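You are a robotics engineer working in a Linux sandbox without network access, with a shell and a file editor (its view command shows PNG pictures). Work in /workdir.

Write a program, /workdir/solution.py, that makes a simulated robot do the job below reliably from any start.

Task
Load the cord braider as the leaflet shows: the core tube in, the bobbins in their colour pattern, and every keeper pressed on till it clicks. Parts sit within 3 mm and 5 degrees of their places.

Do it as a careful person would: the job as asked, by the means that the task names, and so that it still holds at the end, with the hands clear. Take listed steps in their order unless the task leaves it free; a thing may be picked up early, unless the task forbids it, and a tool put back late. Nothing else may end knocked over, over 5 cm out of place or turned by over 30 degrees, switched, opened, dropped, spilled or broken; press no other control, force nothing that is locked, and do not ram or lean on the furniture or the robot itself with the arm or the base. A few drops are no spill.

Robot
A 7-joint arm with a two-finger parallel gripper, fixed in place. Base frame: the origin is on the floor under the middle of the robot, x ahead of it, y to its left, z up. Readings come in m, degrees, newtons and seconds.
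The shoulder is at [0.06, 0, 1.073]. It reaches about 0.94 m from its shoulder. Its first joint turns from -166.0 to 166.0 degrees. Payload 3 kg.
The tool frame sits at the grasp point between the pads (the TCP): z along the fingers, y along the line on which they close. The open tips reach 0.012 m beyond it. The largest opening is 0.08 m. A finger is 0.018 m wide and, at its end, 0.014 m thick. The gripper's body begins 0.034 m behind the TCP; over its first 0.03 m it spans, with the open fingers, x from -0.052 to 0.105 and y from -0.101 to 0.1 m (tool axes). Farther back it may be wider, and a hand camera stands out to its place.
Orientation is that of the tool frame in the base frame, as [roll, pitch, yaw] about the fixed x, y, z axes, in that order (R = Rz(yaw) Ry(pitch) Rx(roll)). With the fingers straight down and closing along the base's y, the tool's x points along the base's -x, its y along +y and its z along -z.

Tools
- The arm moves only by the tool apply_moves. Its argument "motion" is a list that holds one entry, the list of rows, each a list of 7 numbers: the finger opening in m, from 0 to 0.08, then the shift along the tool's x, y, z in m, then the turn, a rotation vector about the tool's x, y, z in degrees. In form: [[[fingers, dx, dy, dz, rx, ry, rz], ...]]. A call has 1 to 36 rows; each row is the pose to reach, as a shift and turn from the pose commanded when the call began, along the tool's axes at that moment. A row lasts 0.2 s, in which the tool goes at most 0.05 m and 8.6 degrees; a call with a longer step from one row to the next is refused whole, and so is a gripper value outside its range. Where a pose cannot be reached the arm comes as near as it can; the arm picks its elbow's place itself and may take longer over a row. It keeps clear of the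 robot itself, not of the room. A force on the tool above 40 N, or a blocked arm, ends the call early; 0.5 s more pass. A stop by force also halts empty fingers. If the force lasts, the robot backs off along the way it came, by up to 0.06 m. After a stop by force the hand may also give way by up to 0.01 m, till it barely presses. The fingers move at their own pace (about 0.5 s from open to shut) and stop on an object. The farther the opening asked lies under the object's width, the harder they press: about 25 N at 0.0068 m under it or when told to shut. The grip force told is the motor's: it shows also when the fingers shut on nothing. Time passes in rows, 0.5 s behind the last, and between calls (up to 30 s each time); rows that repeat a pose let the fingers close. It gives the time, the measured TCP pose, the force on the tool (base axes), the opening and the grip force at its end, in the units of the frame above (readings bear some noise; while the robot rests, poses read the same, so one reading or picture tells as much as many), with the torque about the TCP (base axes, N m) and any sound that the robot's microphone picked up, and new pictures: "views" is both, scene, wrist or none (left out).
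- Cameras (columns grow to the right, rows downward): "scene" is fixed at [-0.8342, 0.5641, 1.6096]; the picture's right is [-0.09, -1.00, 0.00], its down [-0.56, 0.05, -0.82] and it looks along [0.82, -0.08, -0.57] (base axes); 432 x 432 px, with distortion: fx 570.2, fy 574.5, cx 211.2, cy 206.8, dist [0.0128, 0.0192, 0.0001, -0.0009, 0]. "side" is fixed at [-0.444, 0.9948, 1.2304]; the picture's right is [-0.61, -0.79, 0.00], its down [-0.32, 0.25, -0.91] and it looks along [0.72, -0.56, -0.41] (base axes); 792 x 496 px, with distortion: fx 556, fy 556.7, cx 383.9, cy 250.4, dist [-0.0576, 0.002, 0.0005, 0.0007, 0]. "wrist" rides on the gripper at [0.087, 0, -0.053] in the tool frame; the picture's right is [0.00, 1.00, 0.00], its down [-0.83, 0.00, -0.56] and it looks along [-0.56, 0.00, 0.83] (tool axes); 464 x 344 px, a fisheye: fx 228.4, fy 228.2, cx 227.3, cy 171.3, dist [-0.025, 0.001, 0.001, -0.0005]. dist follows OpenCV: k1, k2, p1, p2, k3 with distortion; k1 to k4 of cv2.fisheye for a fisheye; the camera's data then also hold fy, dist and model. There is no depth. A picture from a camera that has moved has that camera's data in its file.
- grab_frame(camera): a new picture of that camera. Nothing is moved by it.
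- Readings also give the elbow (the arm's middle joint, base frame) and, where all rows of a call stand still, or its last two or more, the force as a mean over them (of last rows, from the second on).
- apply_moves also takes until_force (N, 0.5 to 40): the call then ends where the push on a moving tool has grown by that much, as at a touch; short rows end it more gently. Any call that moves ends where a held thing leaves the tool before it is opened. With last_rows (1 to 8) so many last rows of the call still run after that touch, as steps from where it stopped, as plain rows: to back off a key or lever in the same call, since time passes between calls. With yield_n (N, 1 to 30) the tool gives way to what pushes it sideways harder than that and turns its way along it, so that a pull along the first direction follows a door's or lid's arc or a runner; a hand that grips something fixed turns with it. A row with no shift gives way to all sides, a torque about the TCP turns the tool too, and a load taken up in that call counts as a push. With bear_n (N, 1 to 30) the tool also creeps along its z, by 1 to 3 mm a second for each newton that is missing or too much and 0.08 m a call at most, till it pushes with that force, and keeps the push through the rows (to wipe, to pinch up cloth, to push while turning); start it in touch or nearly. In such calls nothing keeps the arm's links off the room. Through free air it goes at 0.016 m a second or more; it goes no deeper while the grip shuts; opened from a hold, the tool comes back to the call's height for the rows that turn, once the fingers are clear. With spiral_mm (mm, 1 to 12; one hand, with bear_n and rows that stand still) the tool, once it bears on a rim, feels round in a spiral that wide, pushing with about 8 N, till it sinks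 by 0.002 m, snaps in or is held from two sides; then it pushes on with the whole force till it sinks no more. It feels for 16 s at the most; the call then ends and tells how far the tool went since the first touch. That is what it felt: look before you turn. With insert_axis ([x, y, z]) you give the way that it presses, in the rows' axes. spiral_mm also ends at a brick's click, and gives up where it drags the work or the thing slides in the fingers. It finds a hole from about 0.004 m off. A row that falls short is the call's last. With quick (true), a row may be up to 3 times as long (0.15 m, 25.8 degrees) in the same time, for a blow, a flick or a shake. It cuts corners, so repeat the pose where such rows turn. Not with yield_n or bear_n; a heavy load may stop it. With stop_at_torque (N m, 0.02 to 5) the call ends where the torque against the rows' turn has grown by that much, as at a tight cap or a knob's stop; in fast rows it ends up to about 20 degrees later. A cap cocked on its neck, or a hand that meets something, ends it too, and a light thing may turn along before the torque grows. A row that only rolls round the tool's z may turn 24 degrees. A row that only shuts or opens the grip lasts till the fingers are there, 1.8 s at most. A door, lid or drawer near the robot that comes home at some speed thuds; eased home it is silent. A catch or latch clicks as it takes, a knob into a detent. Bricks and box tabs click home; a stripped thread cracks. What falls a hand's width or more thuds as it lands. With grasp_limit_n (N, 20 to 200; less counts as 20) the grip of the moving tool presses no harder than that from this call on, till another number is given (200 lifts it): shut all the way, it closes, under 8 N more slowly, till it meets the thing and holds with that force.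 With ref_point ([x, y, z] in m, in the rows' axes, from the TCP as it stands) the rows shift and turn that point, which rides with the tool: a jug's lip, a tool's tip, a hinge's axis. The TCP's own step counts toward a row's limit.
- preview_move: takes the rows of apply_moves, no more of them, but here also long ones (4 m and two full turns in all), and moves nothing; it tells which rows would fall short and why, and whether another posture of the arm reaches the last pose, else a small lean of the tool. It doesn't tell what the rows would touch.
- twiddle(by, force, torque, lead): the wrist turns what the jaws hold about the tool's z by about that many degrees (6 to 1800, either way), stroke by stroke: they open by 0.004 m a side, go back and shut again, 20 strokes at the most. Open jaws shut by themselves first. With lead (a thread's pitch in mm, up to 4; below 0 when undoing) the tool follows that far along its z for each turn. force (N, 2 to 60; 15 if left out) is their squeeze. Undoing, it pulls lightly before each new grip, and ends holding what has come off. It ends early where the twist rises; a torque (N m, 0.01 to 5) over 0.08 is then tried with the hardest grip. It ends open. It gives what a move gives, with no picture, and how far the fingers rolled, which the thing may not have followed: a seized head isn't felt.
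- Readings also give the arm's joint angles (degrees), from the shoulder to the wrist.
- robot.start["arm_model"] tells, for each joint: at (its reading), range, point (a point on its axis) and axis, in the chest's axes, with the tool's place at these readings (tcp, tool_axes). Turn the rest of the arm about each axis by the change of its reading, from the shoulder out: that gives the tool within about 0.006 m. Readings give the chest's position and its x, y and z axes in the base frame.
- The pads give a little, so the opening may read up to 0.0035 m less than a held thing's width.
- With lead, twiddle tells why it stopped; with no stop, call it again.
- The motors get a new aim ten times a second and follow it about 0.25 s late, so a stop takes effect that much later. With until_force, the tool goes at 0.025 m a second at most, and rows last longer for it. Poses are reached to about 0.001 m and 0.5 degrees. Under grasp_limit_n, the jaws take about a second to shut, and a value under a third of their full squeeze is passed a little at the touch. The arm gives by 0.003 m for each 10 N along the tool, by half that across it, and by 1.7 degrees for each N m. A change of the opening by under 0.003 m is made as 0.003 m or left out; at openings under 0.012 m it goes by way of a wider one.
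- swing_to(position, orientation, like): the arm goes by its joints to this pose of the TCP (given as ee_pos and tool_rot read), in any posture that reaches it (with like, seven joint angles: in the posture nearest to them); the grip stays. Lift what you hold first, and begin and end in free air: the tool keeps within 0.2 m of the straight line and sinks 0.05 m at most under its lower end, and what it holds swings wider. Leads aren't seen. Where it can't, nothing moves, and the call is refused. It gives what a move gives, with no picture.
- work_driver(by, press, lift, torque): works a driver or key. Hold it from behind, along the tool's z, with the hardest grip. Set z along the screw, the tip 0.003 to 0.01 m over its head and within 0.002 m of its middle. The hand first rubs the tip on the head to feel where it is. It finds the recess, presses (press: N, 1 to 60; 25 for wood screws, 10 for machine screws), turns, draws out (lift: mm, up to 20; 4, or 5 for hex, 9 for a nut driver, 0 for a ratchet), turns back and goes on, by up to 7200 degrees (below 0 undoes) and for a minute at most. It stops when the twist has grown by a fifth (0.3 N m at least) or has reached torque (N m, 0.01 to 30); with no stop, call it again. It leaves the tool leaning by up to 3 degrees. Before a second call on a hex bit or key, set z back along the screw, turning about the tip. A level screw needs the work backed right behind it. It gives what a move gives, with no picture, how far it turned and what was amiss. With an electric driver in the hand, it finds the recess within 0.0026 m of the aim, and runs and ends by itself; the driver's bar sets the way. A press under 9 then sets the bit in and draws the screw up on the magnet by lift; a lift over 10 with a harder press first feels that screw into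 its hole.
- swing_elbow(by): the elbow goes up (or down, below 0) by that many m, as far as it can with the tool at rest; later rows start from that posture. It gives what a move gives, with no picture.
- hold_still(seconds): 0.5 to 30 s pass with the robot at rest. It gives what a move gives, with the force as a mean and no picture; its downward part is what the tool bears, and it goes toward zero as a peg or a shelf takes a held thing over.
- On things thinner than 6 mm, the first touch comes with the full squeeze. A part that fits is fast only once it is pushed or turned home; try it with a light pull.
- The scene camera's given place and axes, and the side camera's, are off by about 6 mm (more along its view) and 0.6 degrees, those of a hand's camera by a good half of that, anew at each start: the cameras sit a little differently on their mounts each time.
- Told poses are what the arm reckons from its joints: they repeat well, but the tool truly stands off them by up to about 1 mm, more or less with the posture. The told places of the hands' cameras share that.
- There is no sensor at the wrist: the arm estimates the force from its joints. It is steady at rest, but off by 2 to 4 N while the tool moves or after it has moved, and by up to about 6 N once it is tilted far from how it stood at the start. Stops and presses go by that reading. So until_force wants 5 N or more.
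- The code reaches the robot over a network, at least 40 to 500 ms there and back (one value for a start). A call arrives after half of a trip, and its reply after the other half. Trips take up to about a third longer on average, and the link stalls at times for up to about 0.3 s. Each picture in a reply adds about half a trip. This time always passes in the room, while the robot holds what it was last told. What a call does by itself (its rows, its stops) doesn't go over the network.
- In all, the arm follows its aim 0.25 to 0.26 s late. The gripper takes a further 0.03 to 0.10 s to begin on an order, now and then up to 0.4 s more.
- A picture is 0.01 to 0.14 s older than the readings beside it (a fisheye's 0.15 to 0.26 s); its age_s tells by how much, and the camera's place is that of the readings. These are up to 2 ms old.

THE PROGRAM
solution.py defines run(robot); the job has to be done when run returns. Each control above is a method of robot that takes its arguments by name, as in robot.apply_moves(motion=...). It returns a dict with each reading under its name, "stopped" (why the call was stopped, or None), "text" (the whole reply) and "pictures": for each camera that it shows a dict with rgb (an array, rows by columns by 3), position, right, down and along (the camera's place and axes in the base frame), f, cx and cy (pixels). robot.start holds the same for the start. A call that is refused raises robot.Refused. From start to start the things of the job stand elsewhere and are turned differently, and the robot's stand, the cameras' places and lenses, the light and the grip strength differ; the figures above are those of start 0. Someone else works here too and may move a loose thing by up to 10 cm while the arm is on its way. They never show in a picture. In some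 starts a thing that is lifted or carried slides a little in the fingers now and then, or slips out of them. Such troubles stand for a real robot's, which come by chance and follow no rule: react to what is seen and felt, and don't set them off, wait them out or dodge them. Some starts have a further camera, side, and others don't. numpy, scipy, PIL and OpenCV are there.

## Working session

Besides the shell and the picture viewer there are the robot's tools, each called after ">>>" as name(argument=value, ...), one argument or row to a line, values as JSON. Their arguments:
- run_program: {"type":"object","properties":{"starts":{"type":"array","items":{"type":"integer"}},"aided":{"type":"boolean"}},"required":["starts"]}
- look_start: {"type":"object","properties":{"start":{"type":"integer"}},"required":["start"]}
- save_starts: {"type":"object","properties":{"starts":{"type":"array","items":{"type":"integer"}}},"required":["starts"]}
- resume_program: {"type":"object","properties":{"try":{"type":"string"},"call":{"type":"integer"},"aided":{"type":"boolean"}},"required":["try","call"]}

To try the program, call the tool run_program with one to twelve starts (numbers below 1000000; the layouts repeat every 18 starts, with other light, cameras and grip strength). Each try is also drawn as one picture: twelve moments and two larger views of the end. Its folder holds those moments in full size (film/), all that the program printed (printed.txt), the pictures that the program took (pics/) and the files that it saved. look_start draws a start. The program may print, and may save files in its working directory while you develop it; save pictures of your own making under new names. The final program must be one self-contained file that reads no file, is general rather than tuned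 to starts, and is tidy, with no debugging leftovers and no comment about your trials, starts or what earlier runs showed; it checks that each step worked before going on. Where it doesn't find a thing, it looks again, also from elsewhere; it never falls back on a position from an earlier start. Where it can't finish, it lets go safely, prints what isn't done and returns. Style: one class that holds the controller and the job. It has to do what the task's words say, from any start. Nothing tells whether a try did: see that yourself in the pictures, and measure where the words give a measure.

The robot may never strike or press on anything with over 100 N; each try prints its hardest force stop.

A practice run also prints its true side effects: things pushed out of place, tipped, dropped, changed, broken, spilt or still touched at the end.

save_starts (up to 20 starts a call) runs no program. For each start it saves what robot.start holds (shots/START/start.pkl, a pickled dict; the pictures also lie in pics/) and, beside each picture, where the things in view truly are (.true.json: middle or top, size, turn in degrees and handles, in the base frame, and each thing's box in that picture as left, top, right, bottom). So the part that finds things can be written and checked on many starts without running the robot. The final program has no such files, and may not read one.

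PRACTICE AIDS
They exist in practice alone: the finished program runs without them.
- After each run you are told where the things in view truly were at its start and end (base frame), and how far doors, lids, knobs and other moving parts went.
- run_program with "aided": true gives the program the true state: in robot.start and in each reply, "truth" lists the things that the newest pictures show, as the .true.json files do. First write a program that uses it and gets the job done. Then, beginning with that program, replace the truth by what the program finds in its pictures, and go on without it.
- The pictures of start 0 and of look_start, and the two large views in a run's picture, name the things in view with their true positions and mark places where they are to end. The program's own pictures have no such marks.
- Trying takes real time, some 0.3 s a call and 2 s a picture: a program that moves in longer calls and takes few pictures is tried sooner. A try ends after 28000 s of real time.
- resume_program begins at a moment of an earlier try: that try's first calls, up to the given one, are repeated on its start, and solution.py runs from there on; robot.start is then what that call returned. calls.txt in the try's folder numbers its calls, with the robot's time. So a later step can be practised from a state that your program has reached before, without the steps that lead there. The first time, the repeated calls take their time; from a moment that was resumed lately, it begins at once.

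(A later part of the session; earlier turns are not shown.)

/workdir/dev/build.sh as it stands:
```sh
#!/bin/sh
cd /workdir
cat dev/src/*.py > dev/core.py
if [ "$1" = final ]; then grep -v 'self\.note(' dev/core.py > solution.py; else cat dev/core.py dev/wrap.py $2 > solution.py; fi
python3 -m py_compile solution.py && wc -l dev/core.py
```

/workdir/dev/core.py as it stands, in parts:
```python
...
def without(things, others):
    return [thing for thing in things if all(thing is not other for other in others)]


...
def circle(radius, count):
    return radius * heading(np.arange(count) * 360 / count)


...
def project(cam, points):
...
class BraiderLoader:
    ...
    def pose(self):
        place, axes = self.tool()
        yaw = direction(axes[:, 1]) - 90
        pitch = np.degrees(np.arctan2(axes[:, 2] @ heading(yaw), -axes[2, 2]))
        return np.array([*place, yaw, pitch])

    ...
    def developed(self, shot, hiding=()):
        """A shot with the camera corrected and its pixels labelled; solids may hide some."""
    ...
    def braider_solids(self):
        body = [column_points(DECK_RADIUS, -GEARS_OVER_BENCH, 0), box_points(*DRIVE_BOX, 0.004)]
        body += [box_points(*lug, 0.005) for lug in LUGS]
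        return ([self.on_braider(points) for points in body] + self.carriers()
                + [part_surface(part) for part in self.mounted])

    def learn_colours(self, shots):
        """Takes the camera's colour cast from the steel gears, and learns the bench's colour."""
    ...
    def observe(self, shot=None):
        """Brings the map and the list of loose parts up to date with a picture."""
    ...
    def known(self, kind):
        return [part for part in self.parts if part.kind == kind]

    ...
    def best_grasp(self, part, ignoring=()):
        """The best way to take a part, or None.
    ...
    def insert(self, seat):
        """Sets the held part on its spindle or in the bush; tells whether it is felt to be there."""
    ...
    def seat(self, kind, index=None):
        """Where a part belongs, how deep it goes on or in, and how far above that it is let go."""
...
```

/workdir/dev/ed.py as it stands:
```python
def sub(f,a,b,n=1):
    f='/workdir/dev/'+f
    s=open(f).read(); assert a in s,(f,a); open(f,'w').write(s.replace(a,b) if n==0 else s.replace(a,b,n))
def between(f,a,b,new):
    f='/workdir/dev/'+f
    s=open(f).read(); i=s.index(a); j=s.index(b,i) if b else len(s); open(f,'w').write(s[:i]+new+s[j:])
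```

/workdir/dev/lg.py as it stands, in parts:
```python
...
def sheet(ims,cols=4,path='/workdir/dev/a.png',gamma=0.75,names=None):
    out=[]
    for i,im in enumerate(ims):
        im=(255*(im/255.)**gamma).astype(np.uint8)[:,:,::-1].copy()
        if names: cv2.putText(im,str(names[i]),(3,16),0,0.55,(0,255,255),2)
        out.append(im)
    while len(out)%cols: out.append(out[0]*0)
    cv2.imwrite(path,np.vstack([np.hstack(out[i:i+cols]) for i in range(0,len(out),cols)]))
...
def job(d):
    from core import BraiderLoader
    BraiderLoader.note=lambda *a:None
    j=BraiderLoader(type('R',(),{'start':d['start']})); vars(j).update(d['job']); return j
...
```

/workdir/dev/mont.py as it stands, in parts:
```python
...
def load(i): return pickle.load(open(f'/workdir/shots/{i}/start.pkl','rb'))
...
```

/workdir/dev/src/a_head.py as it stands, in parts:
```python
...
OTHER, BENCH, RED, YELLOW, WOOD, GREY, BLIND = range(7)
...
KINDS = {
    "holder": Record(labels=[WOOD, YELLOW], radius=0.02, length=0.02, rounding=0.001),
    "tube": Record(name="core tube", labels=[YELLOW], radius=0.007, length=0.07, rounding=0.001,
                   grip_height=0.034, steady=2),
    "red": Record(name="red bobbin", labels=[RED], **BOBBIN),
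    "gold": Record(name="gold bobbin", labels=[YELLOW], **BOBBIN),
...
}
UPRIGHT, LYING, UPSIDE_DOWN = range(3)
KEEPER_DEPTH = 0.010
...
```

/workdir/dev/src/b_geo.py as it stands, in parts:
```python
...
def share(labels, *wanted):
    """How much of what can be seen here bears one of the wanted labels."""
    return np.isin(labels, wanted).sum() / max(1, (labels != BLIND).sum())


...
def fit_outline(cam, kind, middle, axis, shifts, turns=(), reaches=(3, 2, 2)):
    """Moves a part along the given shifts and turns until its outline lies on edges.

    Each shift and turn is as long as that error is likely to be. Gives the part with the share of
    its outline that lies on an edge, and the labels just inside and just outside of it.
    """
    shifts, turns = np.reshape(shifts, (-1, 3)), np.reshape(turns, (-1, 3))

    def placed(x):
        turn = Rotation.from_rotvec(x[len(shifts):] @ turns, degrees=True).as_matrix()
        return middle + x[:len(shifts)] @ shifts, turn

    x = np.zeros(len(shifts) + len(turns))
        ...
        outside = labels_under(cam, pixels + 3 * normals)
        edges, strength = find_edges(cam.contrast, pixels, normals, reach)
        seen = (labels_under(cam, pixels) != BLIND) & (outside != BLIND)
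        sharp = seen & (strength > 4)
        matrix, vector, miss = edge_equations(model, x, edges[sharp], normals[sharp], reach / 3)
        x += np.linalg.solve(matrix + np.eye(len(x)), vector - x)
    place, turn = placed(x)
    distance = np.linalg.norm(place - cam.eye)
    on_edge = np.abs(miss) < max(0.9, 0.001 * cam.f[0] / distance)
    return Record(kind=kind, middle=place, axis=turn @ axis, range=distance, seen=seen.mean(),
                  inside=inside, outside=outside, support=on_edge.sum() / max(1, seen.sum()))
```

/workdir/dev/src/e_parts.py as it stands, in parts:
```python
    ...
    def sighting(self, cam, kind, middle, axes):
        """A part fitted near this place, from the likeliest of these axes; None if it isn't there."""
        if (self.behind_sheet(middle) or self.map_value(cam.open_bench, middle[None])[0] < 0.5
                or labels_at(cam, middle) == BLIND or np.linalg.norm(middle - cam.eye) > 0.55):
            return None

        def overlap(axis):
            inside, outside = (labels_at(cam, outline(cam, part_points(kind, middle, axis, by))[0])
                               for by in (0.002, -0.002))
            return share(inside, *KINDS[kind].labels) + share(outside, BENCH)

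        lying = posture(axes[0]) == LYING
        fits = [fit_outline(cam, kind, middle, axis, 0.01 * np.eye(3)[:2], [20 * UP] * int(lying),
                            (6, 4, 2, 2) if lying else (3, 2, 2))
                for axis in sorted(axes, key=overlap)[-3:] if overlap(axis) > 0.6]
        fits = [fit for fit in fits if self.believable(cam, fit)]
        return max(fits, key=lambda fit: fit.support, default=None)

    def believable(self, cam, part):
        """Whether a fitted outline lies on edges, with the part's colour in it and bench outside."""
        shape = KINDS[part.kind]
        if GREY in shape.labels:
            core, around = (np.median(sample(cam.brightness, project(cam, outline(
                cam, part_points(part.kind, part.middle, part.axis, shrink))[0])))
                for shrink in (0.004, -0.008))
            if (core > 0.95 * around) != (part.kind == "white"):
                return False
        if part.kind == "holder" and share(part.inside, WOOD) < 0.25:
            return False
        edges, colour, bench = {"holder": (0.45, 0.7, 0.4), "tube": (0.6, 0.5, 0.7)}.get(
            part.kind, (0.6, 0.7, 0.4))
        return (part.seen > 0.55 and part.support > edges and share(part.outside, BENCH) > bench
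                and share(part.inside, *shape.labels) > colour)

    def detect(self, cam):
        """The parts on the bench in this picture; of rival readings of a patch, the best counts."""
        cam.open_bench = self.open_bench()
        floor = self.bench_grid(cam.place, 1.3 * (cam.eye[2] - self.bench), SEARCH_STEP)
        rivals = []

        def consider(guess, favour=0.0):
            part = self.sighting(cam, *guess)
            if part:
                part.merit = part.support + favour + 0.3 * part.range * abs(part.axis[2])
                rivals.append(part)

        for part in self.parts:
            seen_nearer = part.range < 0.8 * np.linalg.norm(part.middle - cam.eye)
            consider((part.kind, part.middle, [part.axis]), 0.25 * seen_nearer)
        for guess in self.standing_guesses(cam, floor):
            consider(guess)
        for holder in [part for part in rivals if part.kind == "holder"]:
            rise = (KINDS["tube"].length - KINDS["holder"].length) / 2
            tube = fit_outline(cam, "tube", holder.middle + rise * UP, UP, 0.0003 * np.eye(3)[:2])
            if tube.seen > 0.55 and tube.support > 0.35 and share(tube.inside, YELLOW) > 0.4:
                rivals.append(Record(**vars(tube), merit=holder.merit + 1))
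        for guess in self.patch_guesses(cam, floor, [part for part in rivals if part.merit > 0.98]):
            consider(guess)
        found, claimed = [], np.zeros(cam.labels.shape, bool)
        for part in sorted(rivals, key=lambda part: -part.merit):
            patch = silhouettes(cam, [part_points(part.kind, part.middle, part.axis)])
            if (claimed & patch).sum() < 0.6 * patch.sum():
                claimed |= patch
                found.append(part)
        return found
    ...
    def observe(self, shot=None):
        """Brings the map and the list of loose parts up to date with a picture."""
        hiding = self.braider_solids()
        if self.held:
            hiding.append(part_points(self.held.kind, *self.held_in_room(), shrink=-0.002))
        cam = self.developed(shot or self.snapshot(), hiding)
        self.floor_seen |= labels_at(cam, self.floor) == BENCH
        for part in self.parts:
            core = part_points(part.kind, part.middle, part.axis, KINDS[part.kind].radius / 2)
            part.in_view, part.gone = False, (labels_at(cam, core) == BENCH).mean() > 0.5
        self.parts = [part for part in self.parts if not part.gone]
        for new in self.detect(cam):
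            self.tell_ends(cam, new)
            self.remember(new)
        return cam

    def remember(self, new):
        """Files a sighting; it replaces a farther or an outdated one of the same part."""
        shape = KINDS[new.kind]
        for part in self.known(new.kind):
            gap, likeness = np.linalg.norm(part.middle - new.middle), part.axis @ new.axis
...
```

View /workdir/dev/a.png

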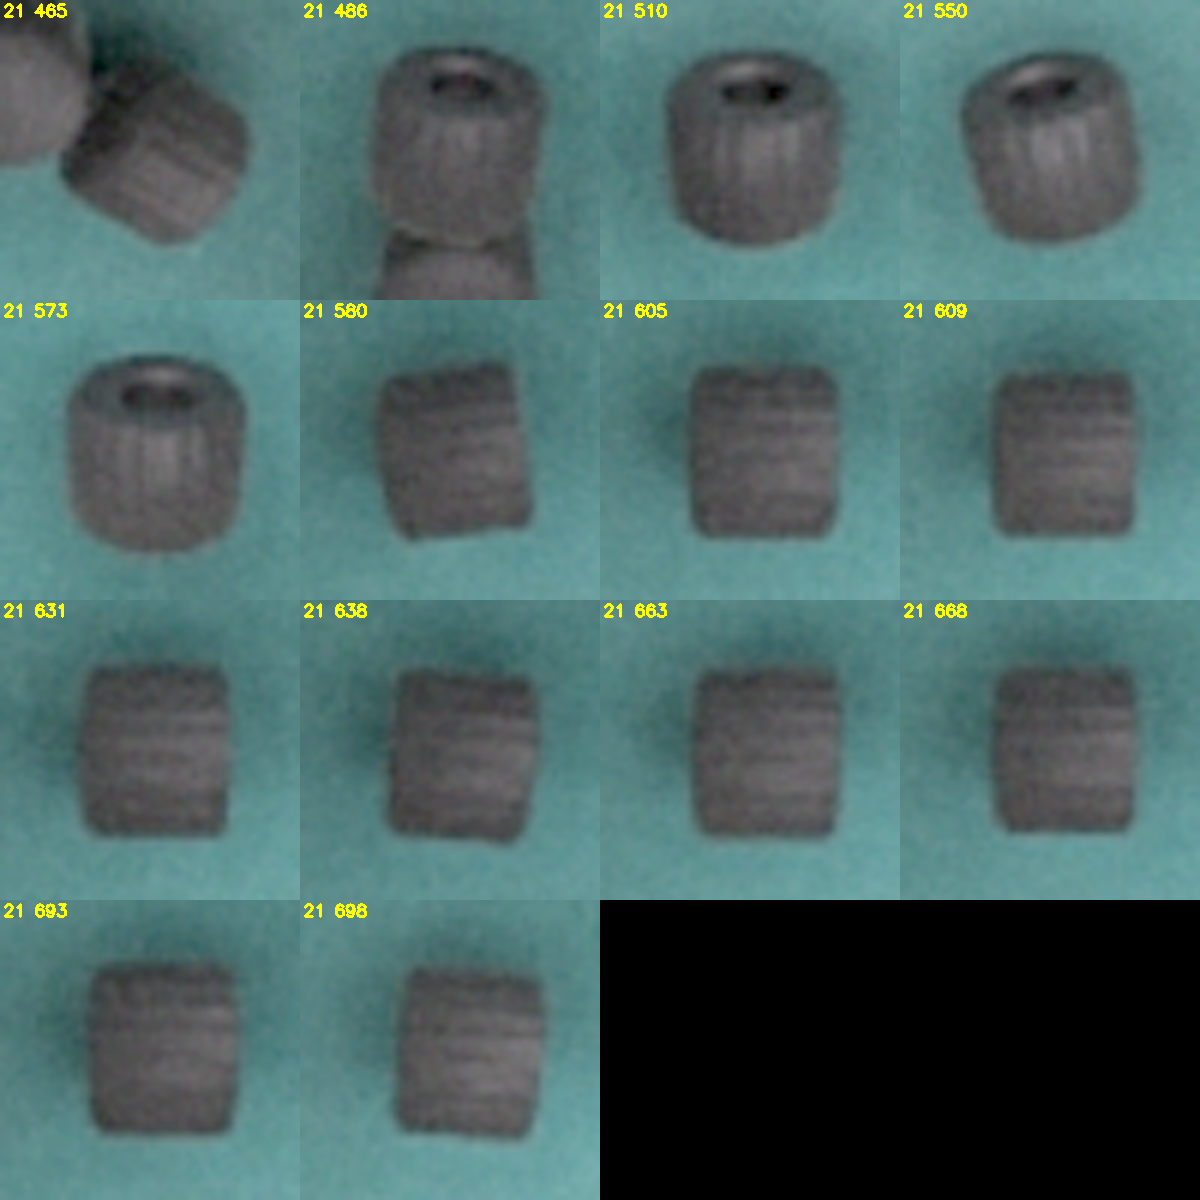

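```bash
cd /workdir/dev; cat > /tmp/e3.py <<'E'
import sys; sys.path.insert(0,'/workdir/dev')
from ed import *
f='src/b_geo.py'
between(f,'''    on_edge = np.abs(miss)''',None,'''    support = (np.abs(miss) < max(0.9, 0.001 * cam.f[0] / distance)).sum() / max(1, seen.sum())
    snugness = np.exp(-1.4 * miss ** 2).sum() / max(1, seen.sum())
    return Record(kind=kind, middle=place, axis=turn @ axis, range=distance, seen=seen.mean(),
                  inside=inside, outside=outside, support=support, merit=(support + snugness) / 2)

''')
sub(f,'''its outline that lies on an edge, and the labels just inside and just outside of it.''','''its outline that lies on an edge, a merit for how closely, and the labels on either side of it.''')
f='src/e_parts.py'
sub(f,'return max(fits, key=lambda fit: fit.support, default=None)','return max(fits, key=lambda fit: fit.merit, default=None)')
sub(f,'part.merit = part.support + favour + 0.3','part.merit += favour + 0.3')
sub(f,'''                rivals.append(Record(**vars(tube), merit=holder.merit + 1))''','''                tube.merit = holder.merit + 1
                rivals.append(tube)''')
sub(f,'part.merit > 0.98','part.merit > 0.95')
E
python3 /tmp/e3.py && ./build.sh && OMP_NUM_THREADS=1 timeout 560 python3 tdet.py > det.txt; grep -c . det.txt; grep -v "ok lying" det.txt | grep -v "posture.* 1 true 0 r0.[34]" | cut -c1-110; grep "ok lying" det.txt | awk '{print $4}' | sort | uniq -c
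```

```text
1406 dev/core.py
106
013_start12 {'ok': 219, 'unlisted': 7} s/pic 0.37 min closed None
     4 false tube po0 [0.392 0.687 0.775] r0.29 s0.72
     10 false red po0 [0.086 0.749 0.766] r0.48 s0.85
     16 false white po1 [0.28  0.749 0.757] r0.46 s0.63
013_start13 {'ok': 242, 'unlisted': 22} s/pic 0.34 min closed None
     228 missed bobbin keeper tilt 0 r0.19
     295 posture keeper 1 true 0 r0.25 s0.64
013_start14 {'ok': 217, 'unlisted': 20} s/pic 0.35 min closed None
     12 false keeper po1 [ 0.385 -0.404  0.75 ] r0.27 s0.93
     24 false keeper po1 [ 0.385 -0.404  0.75 ] r0.36 s0.97
     198 false white po1 [ 0.57  -0.501  0.757] r0.40 s0.65
013_start15 {'ok': 132, 'unlisted': 12} s/pic 0.61 min closed None
     22 false tube po0 [0.706 0.124 0.775] r0.49 s0.69
013_start16 {'ok': 275, 'unlisted': 10} s/pic 0.36 min closed None
     24 false tube po1 [0.525 0.42  0.746] r0.34 s0.65
     102 posture keeper 1 true 0 r0.24 s0.74
013_start17 {'ok': 247, 'unlisted': 12} s/pic 0.31 min closed None
     276 false keeper po1 [0.592 0.815 0.75 ] r0.27 s0.67
013_start18 {'ok': 194, 'unlisted': 21} s/pic 0.3 min closed None
     320 posture keeper 1 true 0 r0.19 s0.85
013_start19 {'ok': 226, 'unlisted': 16} s/pic 0.3 min closed None
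     104 false tube po1 [0.263 0.844 0.746] r0.37 s0.67
013_start21 {'ok': 256, 'unlisted': 17} s/pic 0.28 min closed None
     87 false red po1 [0.733 0.434 0.756] r0.39 s0.62
013_start22 {'ok': 236, 'unlisted': 21} s/pic 0.37 min closed None
     4 false tube po0 [0.289 0.397 0.775] r0.30 s0.65
     35 posture keeper 1 true 0 r0.21 s0.63
013_start23 {'ok': 241, 'unlisted': 20} s/pic 0.32 min closed None
     219 posture keeper 1 true 0 r0.27 s0.88
013_start24 {'ok': 172, 'unlisted': 13} s/pic 0.53 min closed None
     24 false keeper po1 [0.762 0.05  0.75 ] r0.38 s1.00
     107 posture keeper 1 true 0 r0.29 s0.80
012_start2 {'ok': 250, 'unlisted': 28} s/pic 0.43 min closed None
     10 false tube po0 [0.254 0.738 0.775] r0.34 s0.66
     64 false tube po0 [0.233 0.752 0.775] r0.43 s0.64
     154 false keeper po1 [0.171 0.314 0.75 ] r0.31 s0.65
     10 gold
     16 keeper
     30 red
```

```bash
cd /workdir/dev; cat > t17.py <<'E'
# planning offline: time, coverage of keeper grasps beside the loaded braider, put-down options
from lg import *
import core as C, sys, time
from multiprocessing import Pool
D=pickle.load(open('data13.pkl','rb'))
def setup(d):
    x=D[d]; j=job(x); j.floor_seen=j.floor_seen.copy(); j.learn_colours(x['shots'][1:11])
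    for s in x['shots'][1:19]: j.observe(s)
    pattern='red red gold red red gold red white'.split()
    j.seats=[j.seat('tube')]+[j.seat(k,i) for i,k in enumerate(pattern)]+[j.seat('keeper',i) for i in range(8)]
    return j
def test(d):
    j=setup(d); out=[d+' '+str({k:len(j.known(k)) for k in C.KINDS})+' r=%.2f'%np.linalg.norm((j.centre-j.shoulder)[:2])]
    t0=time.process_time(); row=[]
    for p in j.parts:
        if p.kind=='holder': continue
        j.mounted=j.seats if p.kind=='keeper' else []
        g=j.best_grasp(p,C.without(j.parts,j.known('keeper')+j.known('holder')) if p.kind=='keeper' else [])
        if not g or g.cost>0.002: row.append(f'{p.kind}{"L" if abs(p.axis[2])<.5 else ""} '+(f'p{g.pose[4]:.0f} room {g.room*1e3:.1f} ex{int(g.exact)}' if g else 'NONE'))
    out.append('   %.1fs '%(time.process_time()-t0)+'; '.join(row))
    return out
if __name__=='__main__':
    for o in Pool(2).map(test,list(D)): print('\n'.join(o))
E
OMP_NUM_THREADS=1 timeout 560 python3 t17.py
```

```text
013_start12 {'holder': 1, 'tube': 2, 'red': 5, 'gold': 2, 'white': 1, 'keeper': 8} r=0.62
   3.8s keeper p5 room 8.2 ex1; keeper p25 room 8.1 ex1; tube p0 room 4.8 ex1; red p30 room 26.6 ex1; red p-35 room 15.9 ex1
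013_start13 {'holder': 1, 'tube': 1, 'red': 5, 'gold': 2, 'white': 1, 'keeper': 8} r=0.53
   0.7s 
013_start14 {'holder': 1, 'tube': 1, 'red': 5, 'gold': 2, 'white': 1, 'keeper': 8} r=0.47
   1.9s keeper p25 room 8.2 ex1
013_start15 {'holder': 1, 'tube': 1, 'red': 5, 'gold': 2, 'white': 1, 'keeper': 8} r=0.46
   0.8s 
013_start16 {'holder': 1, 'tube': 2, 'red': 5, 'gold': 2, 'white': 1, 'keeper': 8} r=0.63
   1.1s white p20 room 17.4 ex1; red p-45 room 12.3 ex1; tubeL p-5 room 11.9 ex0; red p-25 room 23.0 ex1
013_start17 {'holder': 1, 'tube': 1, 'red': 5, 'gold': 2, 'white': 1, 'keeper': 8} r=0.49
   0.7s red p10 room 25.5 ex1
013_start18 {'holder': 1, 'tube': 1, 'red': 5, 'gold': 2, 'white': 1, 'keeper': 8} r=0.53
   0.9s gold p15 room 11.3 ex1; red p35 room 8.8 ex1
013_start19 {'holder': 1, 'tube': 1, 'red': 5, 'gold': 2, 'white': 1, 'keeper': 8} r=0.59
   0.7s gold p20 room 12.5 ex1
013_start21 {'holder': 1, 'tube': 1, 'red': 5, 'gold': 2, 'white': 1, 'keeper': 8} r=0.61
   1.0s keeper p10 room 9.5 ex1; gold p10 room 16.3 ex1; red p10 room 25.7 ex1
013_start22 {'holder': 1, 'tube': 2, 'red': 5, 'gold': 2, 'white': 1, 'keeper': 8} r=0.51
   16.4s keeper p25 room 9.8 ex1; keeper p0 room 3.0 ex1; tube p0 room 4.8 ex1; keeper p10 room 12.8 ex1
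013_start23 {'holder': 1, 'tube': 1, 'red': 5, 'gold': 2, 'white': 1, 'keeper': 8} r=0.53
   0.8s redL p-5 room 6.3 ex0; white p15 room 58.3 ex1; keeper p10 room 17.9 ex1
013_start24 {'holder': 1, 'tube': 1, 'red': 5, 'gold': 2, 'white': 1, 'keeper': 8} r=0.55
   0.9s 
012_start2 {'holder': 1, 'tube': 2, 'red': 5, 'gold': 2, 'white': 1, 'keeper': 8} r=0.55
   1.6s red p10 room 34.6 ex1; tube p0 room 4.8 ex1
```

```bash
cd /workdir/dev; cat > t18.py <<'E'
from lg import *
import core as C, sys
D=pickle.load(open('data13.pkl','rb'))
ims=[];names=[]
for d,i,c in [('013_start12',4,[0.392,0.687,0.775]),('013_start12',10,[0.086,0.749,0.766]),('013_start12',16,[0.28,0.749,0.757]),('013_start14',12,[0.385,-0.404,0.75]),('013_start15',22,[0.706,0.124,0.775]),('013_start16',24,[0.525,0.42,0.746]),('013_start19',104,[0.263,0.844,0.746]),('013_start22',4,[0.289,0.397,0.775]),('012_start2',10,[0.254,0.738,0.775]),('013_start21',87,[0.733,0.434,0.756]),('013_start24',24,[0.762,0.05,0.75]),('013_start14',198,[0.57,-0.501,0.757])]:
    x=D[d]; j=job(x); j.learn_colours(x['shots'][1:11]); s=[s for s in x['shots'] if s.i==i][0]
    cam=j.developed(s,j.braider_solids())
    pal=np.array([[0,0,0],[0,160,160],[255,0,0],[255,255,0],[160,90,30],[150,150,150],[0,0,200]],np.uint8)
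    u,v=C.project(cam,np.array(c)).astype(int)
    for im in (cam.rgb,pal[cam.labels]):
        im=np.pad(im,((40,40),(40,40),(0,0))); im=cv2.resize(im[v:v+80,u:u+80],None,fx=3,fy=3,interpolation=cv2.INTER_NEAREST); cv2.circle(im,(120,120),3,(255,0,255),-1); ims.append(im); names.append(f'{d[9:]} {i}')
sheet(ims,6,names=names)
E
python3 t18.py
```

```text
(no output)
```

View /workdir/dev/a.png

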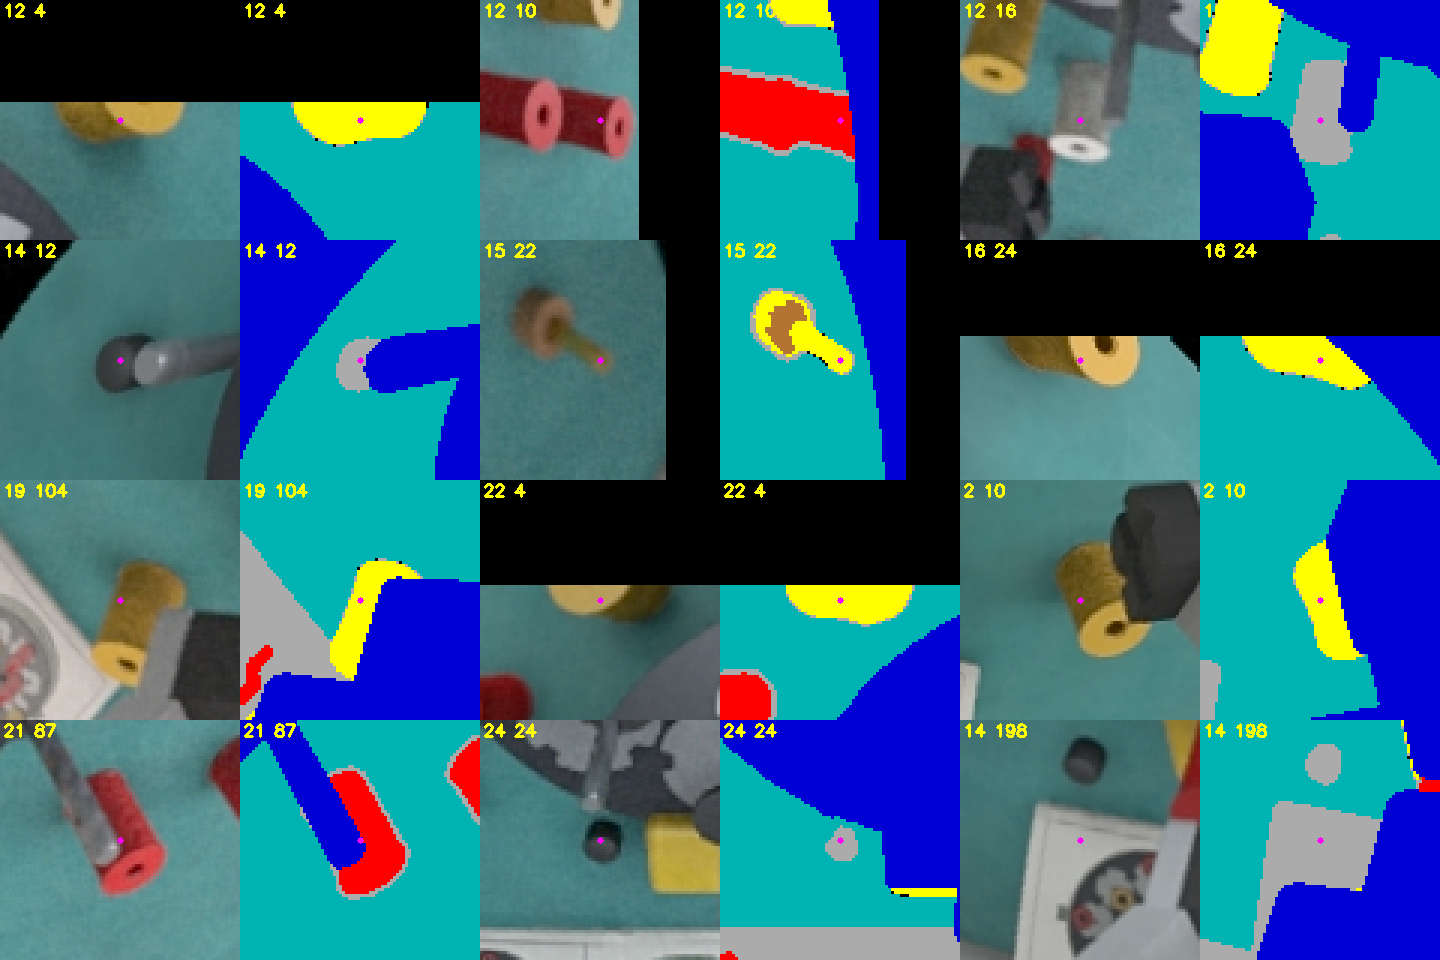

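```bash
cd /workdir/dev; cat > /tmp/e4.py <<'E'
import sys; sys.path.insert(0,'/workdir/dev')
from ed import *
f='src/e_parts.py'
between(f,'''        edges, colour, bench = {"holder"''','    def detect','''        seen, support, colour, bench = EVIDENCE.get(part.kind, EVIDENCE["any"])
        return (part.seen > seen and part.support > support and share(part.outside, BENCH) > bench
                and share(part.inside, *shape.labels) > colour)

''')
sub('src/a_head.py','UPRIGHT, LYING','''# The shares of an outline that have to be in view, on an edge, of the part's colour within, and
# of the bench's without.
EVIDENCE = {"any": (0.55, 0.6, 0.7, 0.4), "holder": (0.55, 0.45, 0.7, 0.4),
            "tube": (0.75, 0.6, 0.5, 0.6)}
UPRIGHT, LYING''')
between(f,'        def consider(guess','        for guess in self.standing_guesses','''        def consider(guess, known_range=None):
            part = self.sighting(cam, *guess)
            if part:
                part.merit += 0.3 * part.range * abs(part.axis[2])
                if known_range:
                    part.merit += max(0.25 * (known_range < 0.8 * part.range), 1 - part.seen)
                rivals.append(part)

        for part in self.parts:
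            consider((part.kind, part.middle, [part.axis]), part.range)
''')
sub(f,'''            self.remember(new)
        return cam''','''            self.remember(new)
        present = [part for part in self.parts if part.in_view and part.kind != "holder"]
        for part in without(self.parts, present + self.known("holder")):
            part.gone = any(np.linalg.norm((part.middle - other.middle)[:2]) < 0.8 * (
                KINDS[part.kind].radius + KINDS[other.kind].radius) for other in present)
        self.parts = [part for part in self.parts if not part.gone]
        return cam''')
E
python3 /tmp/e4.py && ./build.sh && OMP_NUM_THREADS=1 timeout 560 python3 t17.py | cut -c1-150
```

```text
1415 dev/core.py
013_start12 {'holder': 1, 'tube': 1, 'red': 5, 'gold': 2, 'white': 1, 'keeper': 8} r=0.62
   2.1s keeper p5 room 8.2 ex1; keeper p25 room 8.1 ex1; red p30 room 26.6 ex1; red p-35 room 22.8 ex1
013_start13 {'holder': 1, 'tube': 1, 'red': 5, 'gold': 2, 'white': 1, 'keeper': 8} r=0.53
   0.8s 
013_start14 {'holder': 1, 'tube': 1, 'red': 5, 'gold': 2, 'white': 1, 'keeper': 8} r=0.47
   1.8s keeper p25 room 8.2 ex1
013_start15 {'holder': 1, 'tube': 1, 'red': 5, 'gold': 2, 'white': 1, 'keeper': 8} r=0.46
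   0.8s 
013_start16 {'holder': 1, 'tube': 1, 'red': 5, 'gold': 2, 'white': 1, 'keeper': 8} r=0.63
   1.1s white p20 room 17.5 ex1; red p-45 room 12.3 ex1; red p-25 room 23.0 ex1
013_start17 {'holder': 1, 'tube': 1, 'red': 5, 'gold': 2, 'white': 1, 'keeper': 8} r=0.49
   0.7s red p10 room 25.5 ex1
013_start18 {'holder': 1, 'tube': 1, 'red': 5, 'gold': 2, 'white': 1, 'keeper': 8} r=0.53
   0.8s gold p15 room 11.3 ex1; red p35 room 8.8 ex1
013_start19 {'holder': 1, 'tube': 1, 'red': 5, 'gold': 2, 'white': 1, 'keeper': 8} r=0.59
   0.7s gold p20 room 12.5 ex1
013_start21 {'holder': 1, 'tube': 1, 'red': 5, 'gold': 2, 'white': 1, 'keeper': 8} r=0.61
   1.0s keeper p10 room 9.5 ex1; gold p10 room 16.3 ex1; red p10 room 25.7 ex1
013_start22 {'holder': 1, 'tube': 1, 'red': 5, 'gold': 2, 'white': 1, 'keeper': 8} r=0.51
   13.5s keeper p25 room 9.8 ex1; keeper p0 room 2.9 ex1; keeper p10 room 12.8 ex1
013_start23 {'holder': 1, 'tube': 1, 'red': 5, 'gold': 2, 'white': 1, 'keeper': 8} r=0.53
   0.8s redL p-5 room 6.3 ex0; white p15 room 58.3 ex1; keeper p10 room 17.9 ex1
013_start24 {'holder': 1, 'tube': 1, 'red': 5, 'gold': 2, 'white': 1, 'keeper': 8} r=0.55
   0.8s 
012_start2 {'holder': 1, 'tube': 1, 'red': 5, 'gold': 2, 'white': 1, 'keeper': 8} r=0.55
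   0.7s red p10 room 34.6 ex1
```

>>> run_program(
  starts=[12,13,14,16,21,22],
  aided=true,
)

```text
start 12: the program ran to its end; ended at 723 s after 458 calls; force stops 0; side effects: none; picture: runs/014_start12/film.png
truly, at the start (base frame, m): red bobbin middle [0.17, 0.687, 0.766], turned -46.0 degrees; gold bobbin middle [0.078, 0.665, 0.766], turned 120.0 degrees; red bobbin middle [0.137, 0.599, 0.766], turned -23.0 degrees; white bobbin middle [0.301, 0.721, 0.766], turned 97.0 degrees; red bobbin middle [0.396, 0.802, 0.766], turned 14.0 degrees; red bobbin middle [0.098, 0.738, 0.766], turned -27.0 degrees; gold bobbin middle [0.384, 0.696, 0.766], turned 35.0 degrees; red bobbin middle [0.249, 0.843, 0.766], turned 31.0 degrees; brass core tube middle [0.709, 0.334, 0.775], turned -45.0 degrees; bobbin keeper middle [0.348, 0.337, 0.748], turned 36.0 degrees; bobbin keeper middle [0.284, 0.406, 0.748], turned -39.0 degrees; bobbin keeper middle [0.744, 0.389, 0.748], turned -12.0 degrees; bobbin keeper middle [0.577, 0.563, 0.748], turned 172.0 degrees; bobbin keeper middle [0.774, 0.297, 0.748], turned -71.0 degrees; bobbin keeper middle [0.647, 0.357, 0.748], turned -63.0 degrees; bobbin keeper middle [0.64, 0.56, 0.748], turned -3.0 degrees
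truly, at the end (base frame, m): red bobbin middle [0.408, 0.57, 0.822], turned -67.0 degrees; gold bobbin middle [0.408, 0.444, 0.822], turned 84.0 degrees; red bobbin middle [0.484, 0.583, 0.822], turned -52.0 degrees; white bobbin middle [0.47, 0.507, 0.822], turned 81.0 degrees; red bobbin middle [0.483, 0.432, 0.822], turned 53.0 degrees; red bobbin middle [0.345, 0.507, 0.822], turned -53.0 degrees; gold bobbin middle [0.332, 0.583, 0.822], turned 35.0 degrees; red bobbin middle [0.332, 0.432, 0.822], turned 11.0 degrees; brass core tube middle [0.408, 0.507, 0.793], turned -56.0 degrees; bobbin keeper middle [0.484, 0.583, 0.858], turned 41.0 degrees; bobbin keeper middle [0.471, 0.507, 0.858], turned -6.0 degrees; bobbin keeper middle [0.332, 0.583, 0.858], turned 23.0 degrees; bobbin keeper middle [0.484, 0.431, 0.858], turned 166.0 degrees; bobbin keeper middle [0.345, 0.507, 0.858], turned -28.0 degrees; bobbin keeper middle [0.408, 0.57, 0.858], turned -36.0 degrees; bobbin keeper middle [0.408, 0.444, 0.858], turned 5.0 degrees
The braider is loaded.
cpu 29.2 calls 459

start 13: the program ran to its end; ended at 725 s after 457 calls; force stops 0; side effects: none; picture: runs/014_start13/film.png
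truly, at the start (base frame, m): red bobbin middle [0.079, 0.641, 0.766], turned 47.0 degrees; gold bobbin middle [0.325, 0.694, 0.766], turned 157.0 degrees; red bobbin middle [0.097, 0.48, 0.766], turned -73.0 degrees; white bobbin middle [0.256, 0.658, 0.766], turned -95.0 degrees; red bobbin middle [0.129, 0.561, 0.766], turned -75.0 degrees; red bobbin middle [0.031, 0.591, 0.766], turned -164.0 degrees; gold bobbin middle [0.143, 0.806, 0.766], turned -160.0 degrees; red bobbin middle [0.19, 0.629, 0.766], turned -128.0 degrees; brass core tube middle [0.602, 0.299, 0.775], turned -45.0 degrees; bobbin keeper middle [0.503, 0.211, 0.748], turned -128.0 degrees; bobbin keeper middle [0.412, 0.26, 0.748], turned -11.0 degrees; bobbin keeper middle [0.299, 0.293, 0.748], turned -30.0 degrees; bobbin keeper middle [0.129, 0.428, 0.748], turned -60.0 degrees; bobbin keeper middle [0.503, 0.285, 0.748], turned 65.0 degrees; bobbin keeper middle [0.6, 0.226, 0.748], turned 172.0 degrees; bobbin keeper middle [0.48, 0.42, 0.748], turned 72.0 degrees
truly, at the end (base frame, m): red bobbin middle [0.226, 0.396, 0.822], turned 27.0 degrees; gold bobbin middle [0.226, 0.548, 0.822], turned 161.0 degrees; red bobbin middle [0.239, 0.472, 0.822], turned -91.0 degrees; white bobbin middle [0.364, 0.472, 0.822], turned -113.0 degrees; red bobbin middle [0.302, 0.534, 0.822], turned -75.0 degrees; red bobbin middle [0.377, 0.396, 0.822], turned 128.0 degrees; gold bobbin middle [0.302, 0.409, 0.822], turned -175.0 degrees; red bobbin middle [0.378, 0.548, 0.822], turned -147.0 degrees; brass core tube middle [0.302, 0.472, 0.793], turned -1.0 degrees; bobbin keeper middle [0.377, 0.396, 0.858], turned -102.0 degrees; bobbin keeper middle [0.226, 0.396, 0.858], turned 19.0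 degrees; bobbin keeper middle [0.302, 0.535, 0.858], turned -15.0 degrees; bobbin keeper middle [0.377, 0.547, 0.858], turned -80.0 degrees; bobbin keeper middle [0.302, 0.409, 0.858], turned 92.0 degrees; bobbin keeper middle [0.365, 0.472, 0.858], turned -158.0 degrees; bobbin keeper middle [0.226, 0.547, 0.858], turned 100.0 degrees
The braider is loaded.
cpu 23.6 calls 458

start 14: the program ran to its end; ended at 729 s after 530 calls; force stops 0; side effects: none; picture: runs/014_start14/film.png
truly, at the start (base frame, m): red bobbin middle [0.723, -0.106, 0.766], turned 70.0 degrees; gold bobbin middle [0.669, -0.216, 0.766], turned -49.0 degrees; red bobbin middle [0.459, -0.063, 0.766], turned 141.0 degrees; white bobbin middle [0.568, 0.018, 0.766], turned -100.0 degrees; red bobbin middle [0.698, 0.197, 0.766], turned 141.0 degrees; red bobbin middle [0.803, -0.136, 0.766], turned -113.0 degrees; gold bobbin middle [0.839, -0.006, 0.766], turned 115.0 degrees; red bobbin middle [0.69, -0.045, 0.766], turned -7.0 degrees; brass core tube middle [0.299, -0.532, 0.775], turned -135.0 degrees; bobbin keeper middle [0.478, -0.405, 0.748], turned 147.0 degrees; bobbin keeper middle [0.54, -0.448, 0.748], turned 175.0 degrees; bobbin keeper middle [0.289, -0.381, 0.748], turned -122.0 degrees; bobbin keeper middle [0.174, -0.325, 0.748], turned 12.0 degrees; bobbin keeper middle [0.368, -0.109, 0.748], turned 20.0 degrees; bobbin keeper middle [0.292, -0.203, 0.748], turned -79.0 degrees; bobbin keeper middle [0.198, -0.534, 0.748], turned 169.0 degrees
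truly, at the end (base frame, m): red bobbin middle [0.534, -0.232, 0.822], turned 53.0 degrees; gold bobbin middle [0.547, -0.156, 0.822], turned -46.0 degrees; red bobbin middle [0.547, -0.307, 0.822], turned 140.0 degrees; white bobbin middle [0.471, -0.293, 0.822], turned -138.0 degrees; red bobbin middle [0.395, -0.307, 0.822], turned 96.0 degrees; red bobbin middle [0.395, -0.155, 0.822], turned -109.0 degrees; gold bobbin middle [0.408, -0.231, 0.822], turned 82.0 degrees; red bobbin middle [0.472, -0.169, 0.822], turned -25.0 degrees; brass core tube middle [0.472, -0.23, 0.793], turned -53.0 degrees; bobbin keeper middle [0.547, -0.307, 0.858], turned 157.0 degrees; bobbin keeper middle [0.472, -0.168, 0.858], turned -164.0 degrees; bobbin keeper middle [0.396, -0.155, 0.858], turned -88.0 degrees; bobbin keeper middle [0.409, -0.231, 0.858], turned 49.0 degrees; bobbin keeper middle [0.472, -0.294, 0.86], turned 63.0 degrees; bobbin keeper middle [0.535, -0.231, 0.858], turned -66.0 degrees; bobbin keeper middle [0.396, -0.307, 0.858], turned -165.0 degrees
Not done: keeper on the north-east spindle.
cpu 45.4 calls 531

start 16: the program ran to its end; ended at 775 s after 499 calls; force stops 0; side effects: none; picture: runs/014_start16/film.png
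truly, at the start (base frame, m): red bobbin middle [0.599, 0.528, 0.766], turned 122.0 degrees; gold bobbin middle [0.518, 0.398, 0.766], turned -126.0 degrees; red bobbin middle [0.517, 0.591, 0.766], turned 156.0 degrees; white bobbin middle [0.766, 0.452, 0.766], turned -73.0 degrees; red bobbin middle [0.602, 0.659, 0.766], turned -150.0 degrees; red bobbin middle [0.736, 0.566, 0.766], turned -107.0 degrees; gold bobbin middle [0.725, 0.378, 0.766], turned 6.0 degrees; red bobbin middle [0.678, 0.464, 0.766], turned 141.0 degrees; brass core tube middle [0.737, -0.115, 0.775], turned -90.0 degrees; bobbin keeper middle [0.738, 0.017, 0.748], turned -78.0 degrees; bobbin keeper middle [0.553, -0.094, 0.748], turned -155.0 degrees; bobbin keeper middle [0.623, -0.156, 0.748], turned -12.0 degrees; bobbin keeper middle [0.808, -0.159, 0.748], turned -150.0 degrees; bobbin keeper middle [0.577, -0.009, 0.748], turned -45.0 degrees; bobbin keeper middle [0.681, 0.006, 0.748], turned -123.0 degrees; bobbin keeper middle [0.529, 0.089, 0.748], turned 56.0 degrees
truly, at the end (base frame, m): red bobbin middle [0.692, 0.264, 0.822], turned 116.0 degrees; gold bobbin middle [0.602, 0.176, 0.822], turned -120.0 degrees; red bobbin middle [0.603, 0.265, 0.822], turned 130.0 degrees; white bobbin middle [0.691, 0.176, 0.822], turned -76.0 degrees; red bobbin middle [0.539, 0.22, 0.822], turned 168.0 degrees; red bobbin middle [0.647, 0.112, 0.822], turned -100.0 degrees; gold bobbin middle [0.647, 0.327, 0.822], turned 5.0 degrees; red bobbin middle [0.754, 0.219, 0.822], turned 120.0 degrees; brass core tube middle [0.647, 0.22, 0.793], turned -106.0 degrees; bobbin keeper middle [0.692, 0.265, 0.858], turned -57.0 degrees; bobbin keeper middle [0.54, 0.22, 0.858], turned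 -124.0 degrees; bobbin keeper middle [0.602, 0.175, 0.858], turned 22.0 degrees; bobbin keeper middle [0.692, 0.175, 0.858], turned -112.0 degrees; bobbin keeper middle [0.647, 0.327, 0.858], turned 16.0 degrees; bobbin keeper middle [0.602, 0.265, 0.858], turned -95.0 degrees; bobbin keeper middle [0.754, 0.22, 0.858], turned 62.0 degrees
The braider is loaded.
cpu 26.5 calls 500

start 21: the program ran to its end; ended at 727 s after 453 calls; force stops 0; side effects: none; picture: runs/014_start21/film.png
truly, at the start (base frame, m): red bobbin middle [0.611, 0.605, 0.766], turned -94.0 degrees; gold bobbin middle [0.832, 0.258, 0.766], turned -138.0 degrees; red bobbin middle [0.552, 0.331, 0.766], turned 137.0 degrees; white bobbin middle [0.593, 0.512, 0.766], turned 126.0 degrees; red bobbin middle [0.719, 0.406, 0.766], turned -135.0 degrees; red bobbin middle [0.675, 0.494, 0.766], turned -141.0 degrees; gold bobbin middle [0.502, 0.072, 0.766], turned -5.0 degrees; red bobbin middle [0.75, 0.307, 0.766], turned -123.0 degrees; brass core tube middle [0.737, -0.165, 0.775], turned -90.0 degrees; bobbin keeper middle [0.745, -0.113, 0.748], turned 85.0 degrees; bobbin keeper middle [0.637, -0.256, 0.748], turned 137.0 degrees; bobbin keeper middle [0.553, -0.082, 0.748], turned -93.0 degrees; bobbin keeper middle [0.844, 0.027, 0.748], turned 38.0 degrees; bobbin keeper middle [0.83, -0.039, 0.748], turned -69.0 degrees; bobbin keeper middle [0.632, -0.095, 0.748], turned 76.0 degrees; bobbin keeper middle [0.611, 0.0, 0.748], turned -23.0 degrees
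truly, at the end (base frame, m): red bobbin middle [0.646, 0.063, 0.822], turned -110.0 degrees; gold bobbin middle [0.602, 0.125, 0.822], turned -145.0 degrees; red bobbin middle [0.691, 0.214, 0.822], turned 122.0 degrees; white bobbin middle [0.692, 0.126, 0.822], turned 95.0 degrees; red bobbin middle [0.603, 0.214, 0.822], turned -143.0 degrees; red bobbin middle [0.54, 0.171, 0.822], turned -141.0 degrees; gold bobbin middle [0.647, 0.277, 0.822], turned 7.0 degrees; red bobbin middle [0.754, 0.171, 0.822], turned -137.0 degrees; brass core tube middle [0.647, 0.171, 0.793], turned -15.0 degrees; bobbin keeper middle [0.602, 0.125, 0.858], turned 106.0 degrees; bobbin keeper middle [0.692, 0.125, 0.858], turned 155.0 degrees; bobbin keeper middle [0.602, 0.215, 0.858], turned -60.0 degrees; bobbin keeper middle [0.692, 0.215, 0.858], turned 60.0 degrees; bobbin keeper middle [0.54, 0.17, 0.858], turned -47.0 degrees; bobbin keeper middle [0.647, 0.277, 0.858], turned 110.0 degrees; bobbin keeper middle [0.647, 0.063, 0.858], turned -17.0 degrees
The braider is loaded.
cpu 24.9 calls 454

start 22: the program ran to its end; ended at 3517 s after 4930 calls; force stops 0; side effects: none; picture: runs/014_start22/film.png
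truly, at the start (base frame, m): red bobbin middle [0.272, 0.565, 0.766], turned 92.0 degrees; gold bobbin middle [0.38, 0.632, 0.766], turned 117.0 degrees; red bobbin middle [0.248, 0.33, 0.766], turned 101.0 degrees; white bobbin middle [0.315, 0.499, 0.766], turned 33.0 degrees; red bobbin middle [0.426, 0.591, 0.766], turned 109.0 degrees; red bobbin middle [0.215, 0.431, 0.766], turned -95.0 degrees; gold bobbin middle [0.284, 0.407, 0.766], turned 76.0 degrees; red bobbin middle [0.142, 0.648, 0.766], turned 141.0 degrees; brass core tube middle [0.744, 0.157, 0.775], turned -45.0 degrees; bobbin keeper middle [0.666, 0.154, 0.748], turned -88.0 degrees; bobbin keeper middle [0.564, 0.174, 0.748], turned 39.0 degrees; bobbin keeper middle [0.837, 0.243, 0.748], turned -2.0 degrees; bobbin keeper middle [0.588, 0.451, 0.748], turned 57.0 degrees; bobbin keeper middle [0.578, 0.122, 0.748], turned 115.0 degrees; bobbin keeper middle [0.714, 0.21, 0.748], turned -44.0 degrees; bobbin keeper middle [0.321, 0.231, 0.748], turned 85.0 degrees
truly, at the end (base frame, m): red bobbin middle [0.367, 0.255, 0.822], turned 46.0 degrees; gold bobbin middle [0.443, 0.268, 0.822], turned 89.0 degrees; red bobbin middle [0.52, 0.406, 0.822], turned 83.0 degrees; white bobbin middle [0.505, 0.331, 0.822], turned 6.0 degrees; red bobbin middle [0.38, 0.33, 0.822], turned 97.0 degrees; red bobbin middle [0.444, 0.393, 0.822], turned -119.0 degrees; gold bobbin middle [0.368, 0.407, 0.822], turned 68.0 degrees; red bobbin middle [0.52, 0.254, 0.822], turned 68.0 degrees; brass core tube middle [0.444, 0.33, 0.793], turned -42.0 degrees; bobbin keeper middle [0.38, 0.33, 0.858], turned -57.0 degrees; bobbin keeper middle [0.519, 0.406, 0.858], turned 71.0 degrees; bobbin keeper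 middle [0.443, 0.267, 0.858], turned -4.0 degrees; bobbin keeper middle [0.587, 0.451, 0.748], turned 57.0 degrees; bobbin keeper middle [0.368, 0.406, 0.858], turned 154.0 degrees; bobbin keeper middle [0.368, 0.255, 0.858], turned -23.0 degrees; bobbin keeper middle [0.519, 0.255, 0.86], turned 87.0 degrees
Stopped: the keeper on the north-east spindle could not be put in place.
Not done: keeper on the east spindle, keeper on the north-east spindle.
cpu 1127.4 calls 4931
```

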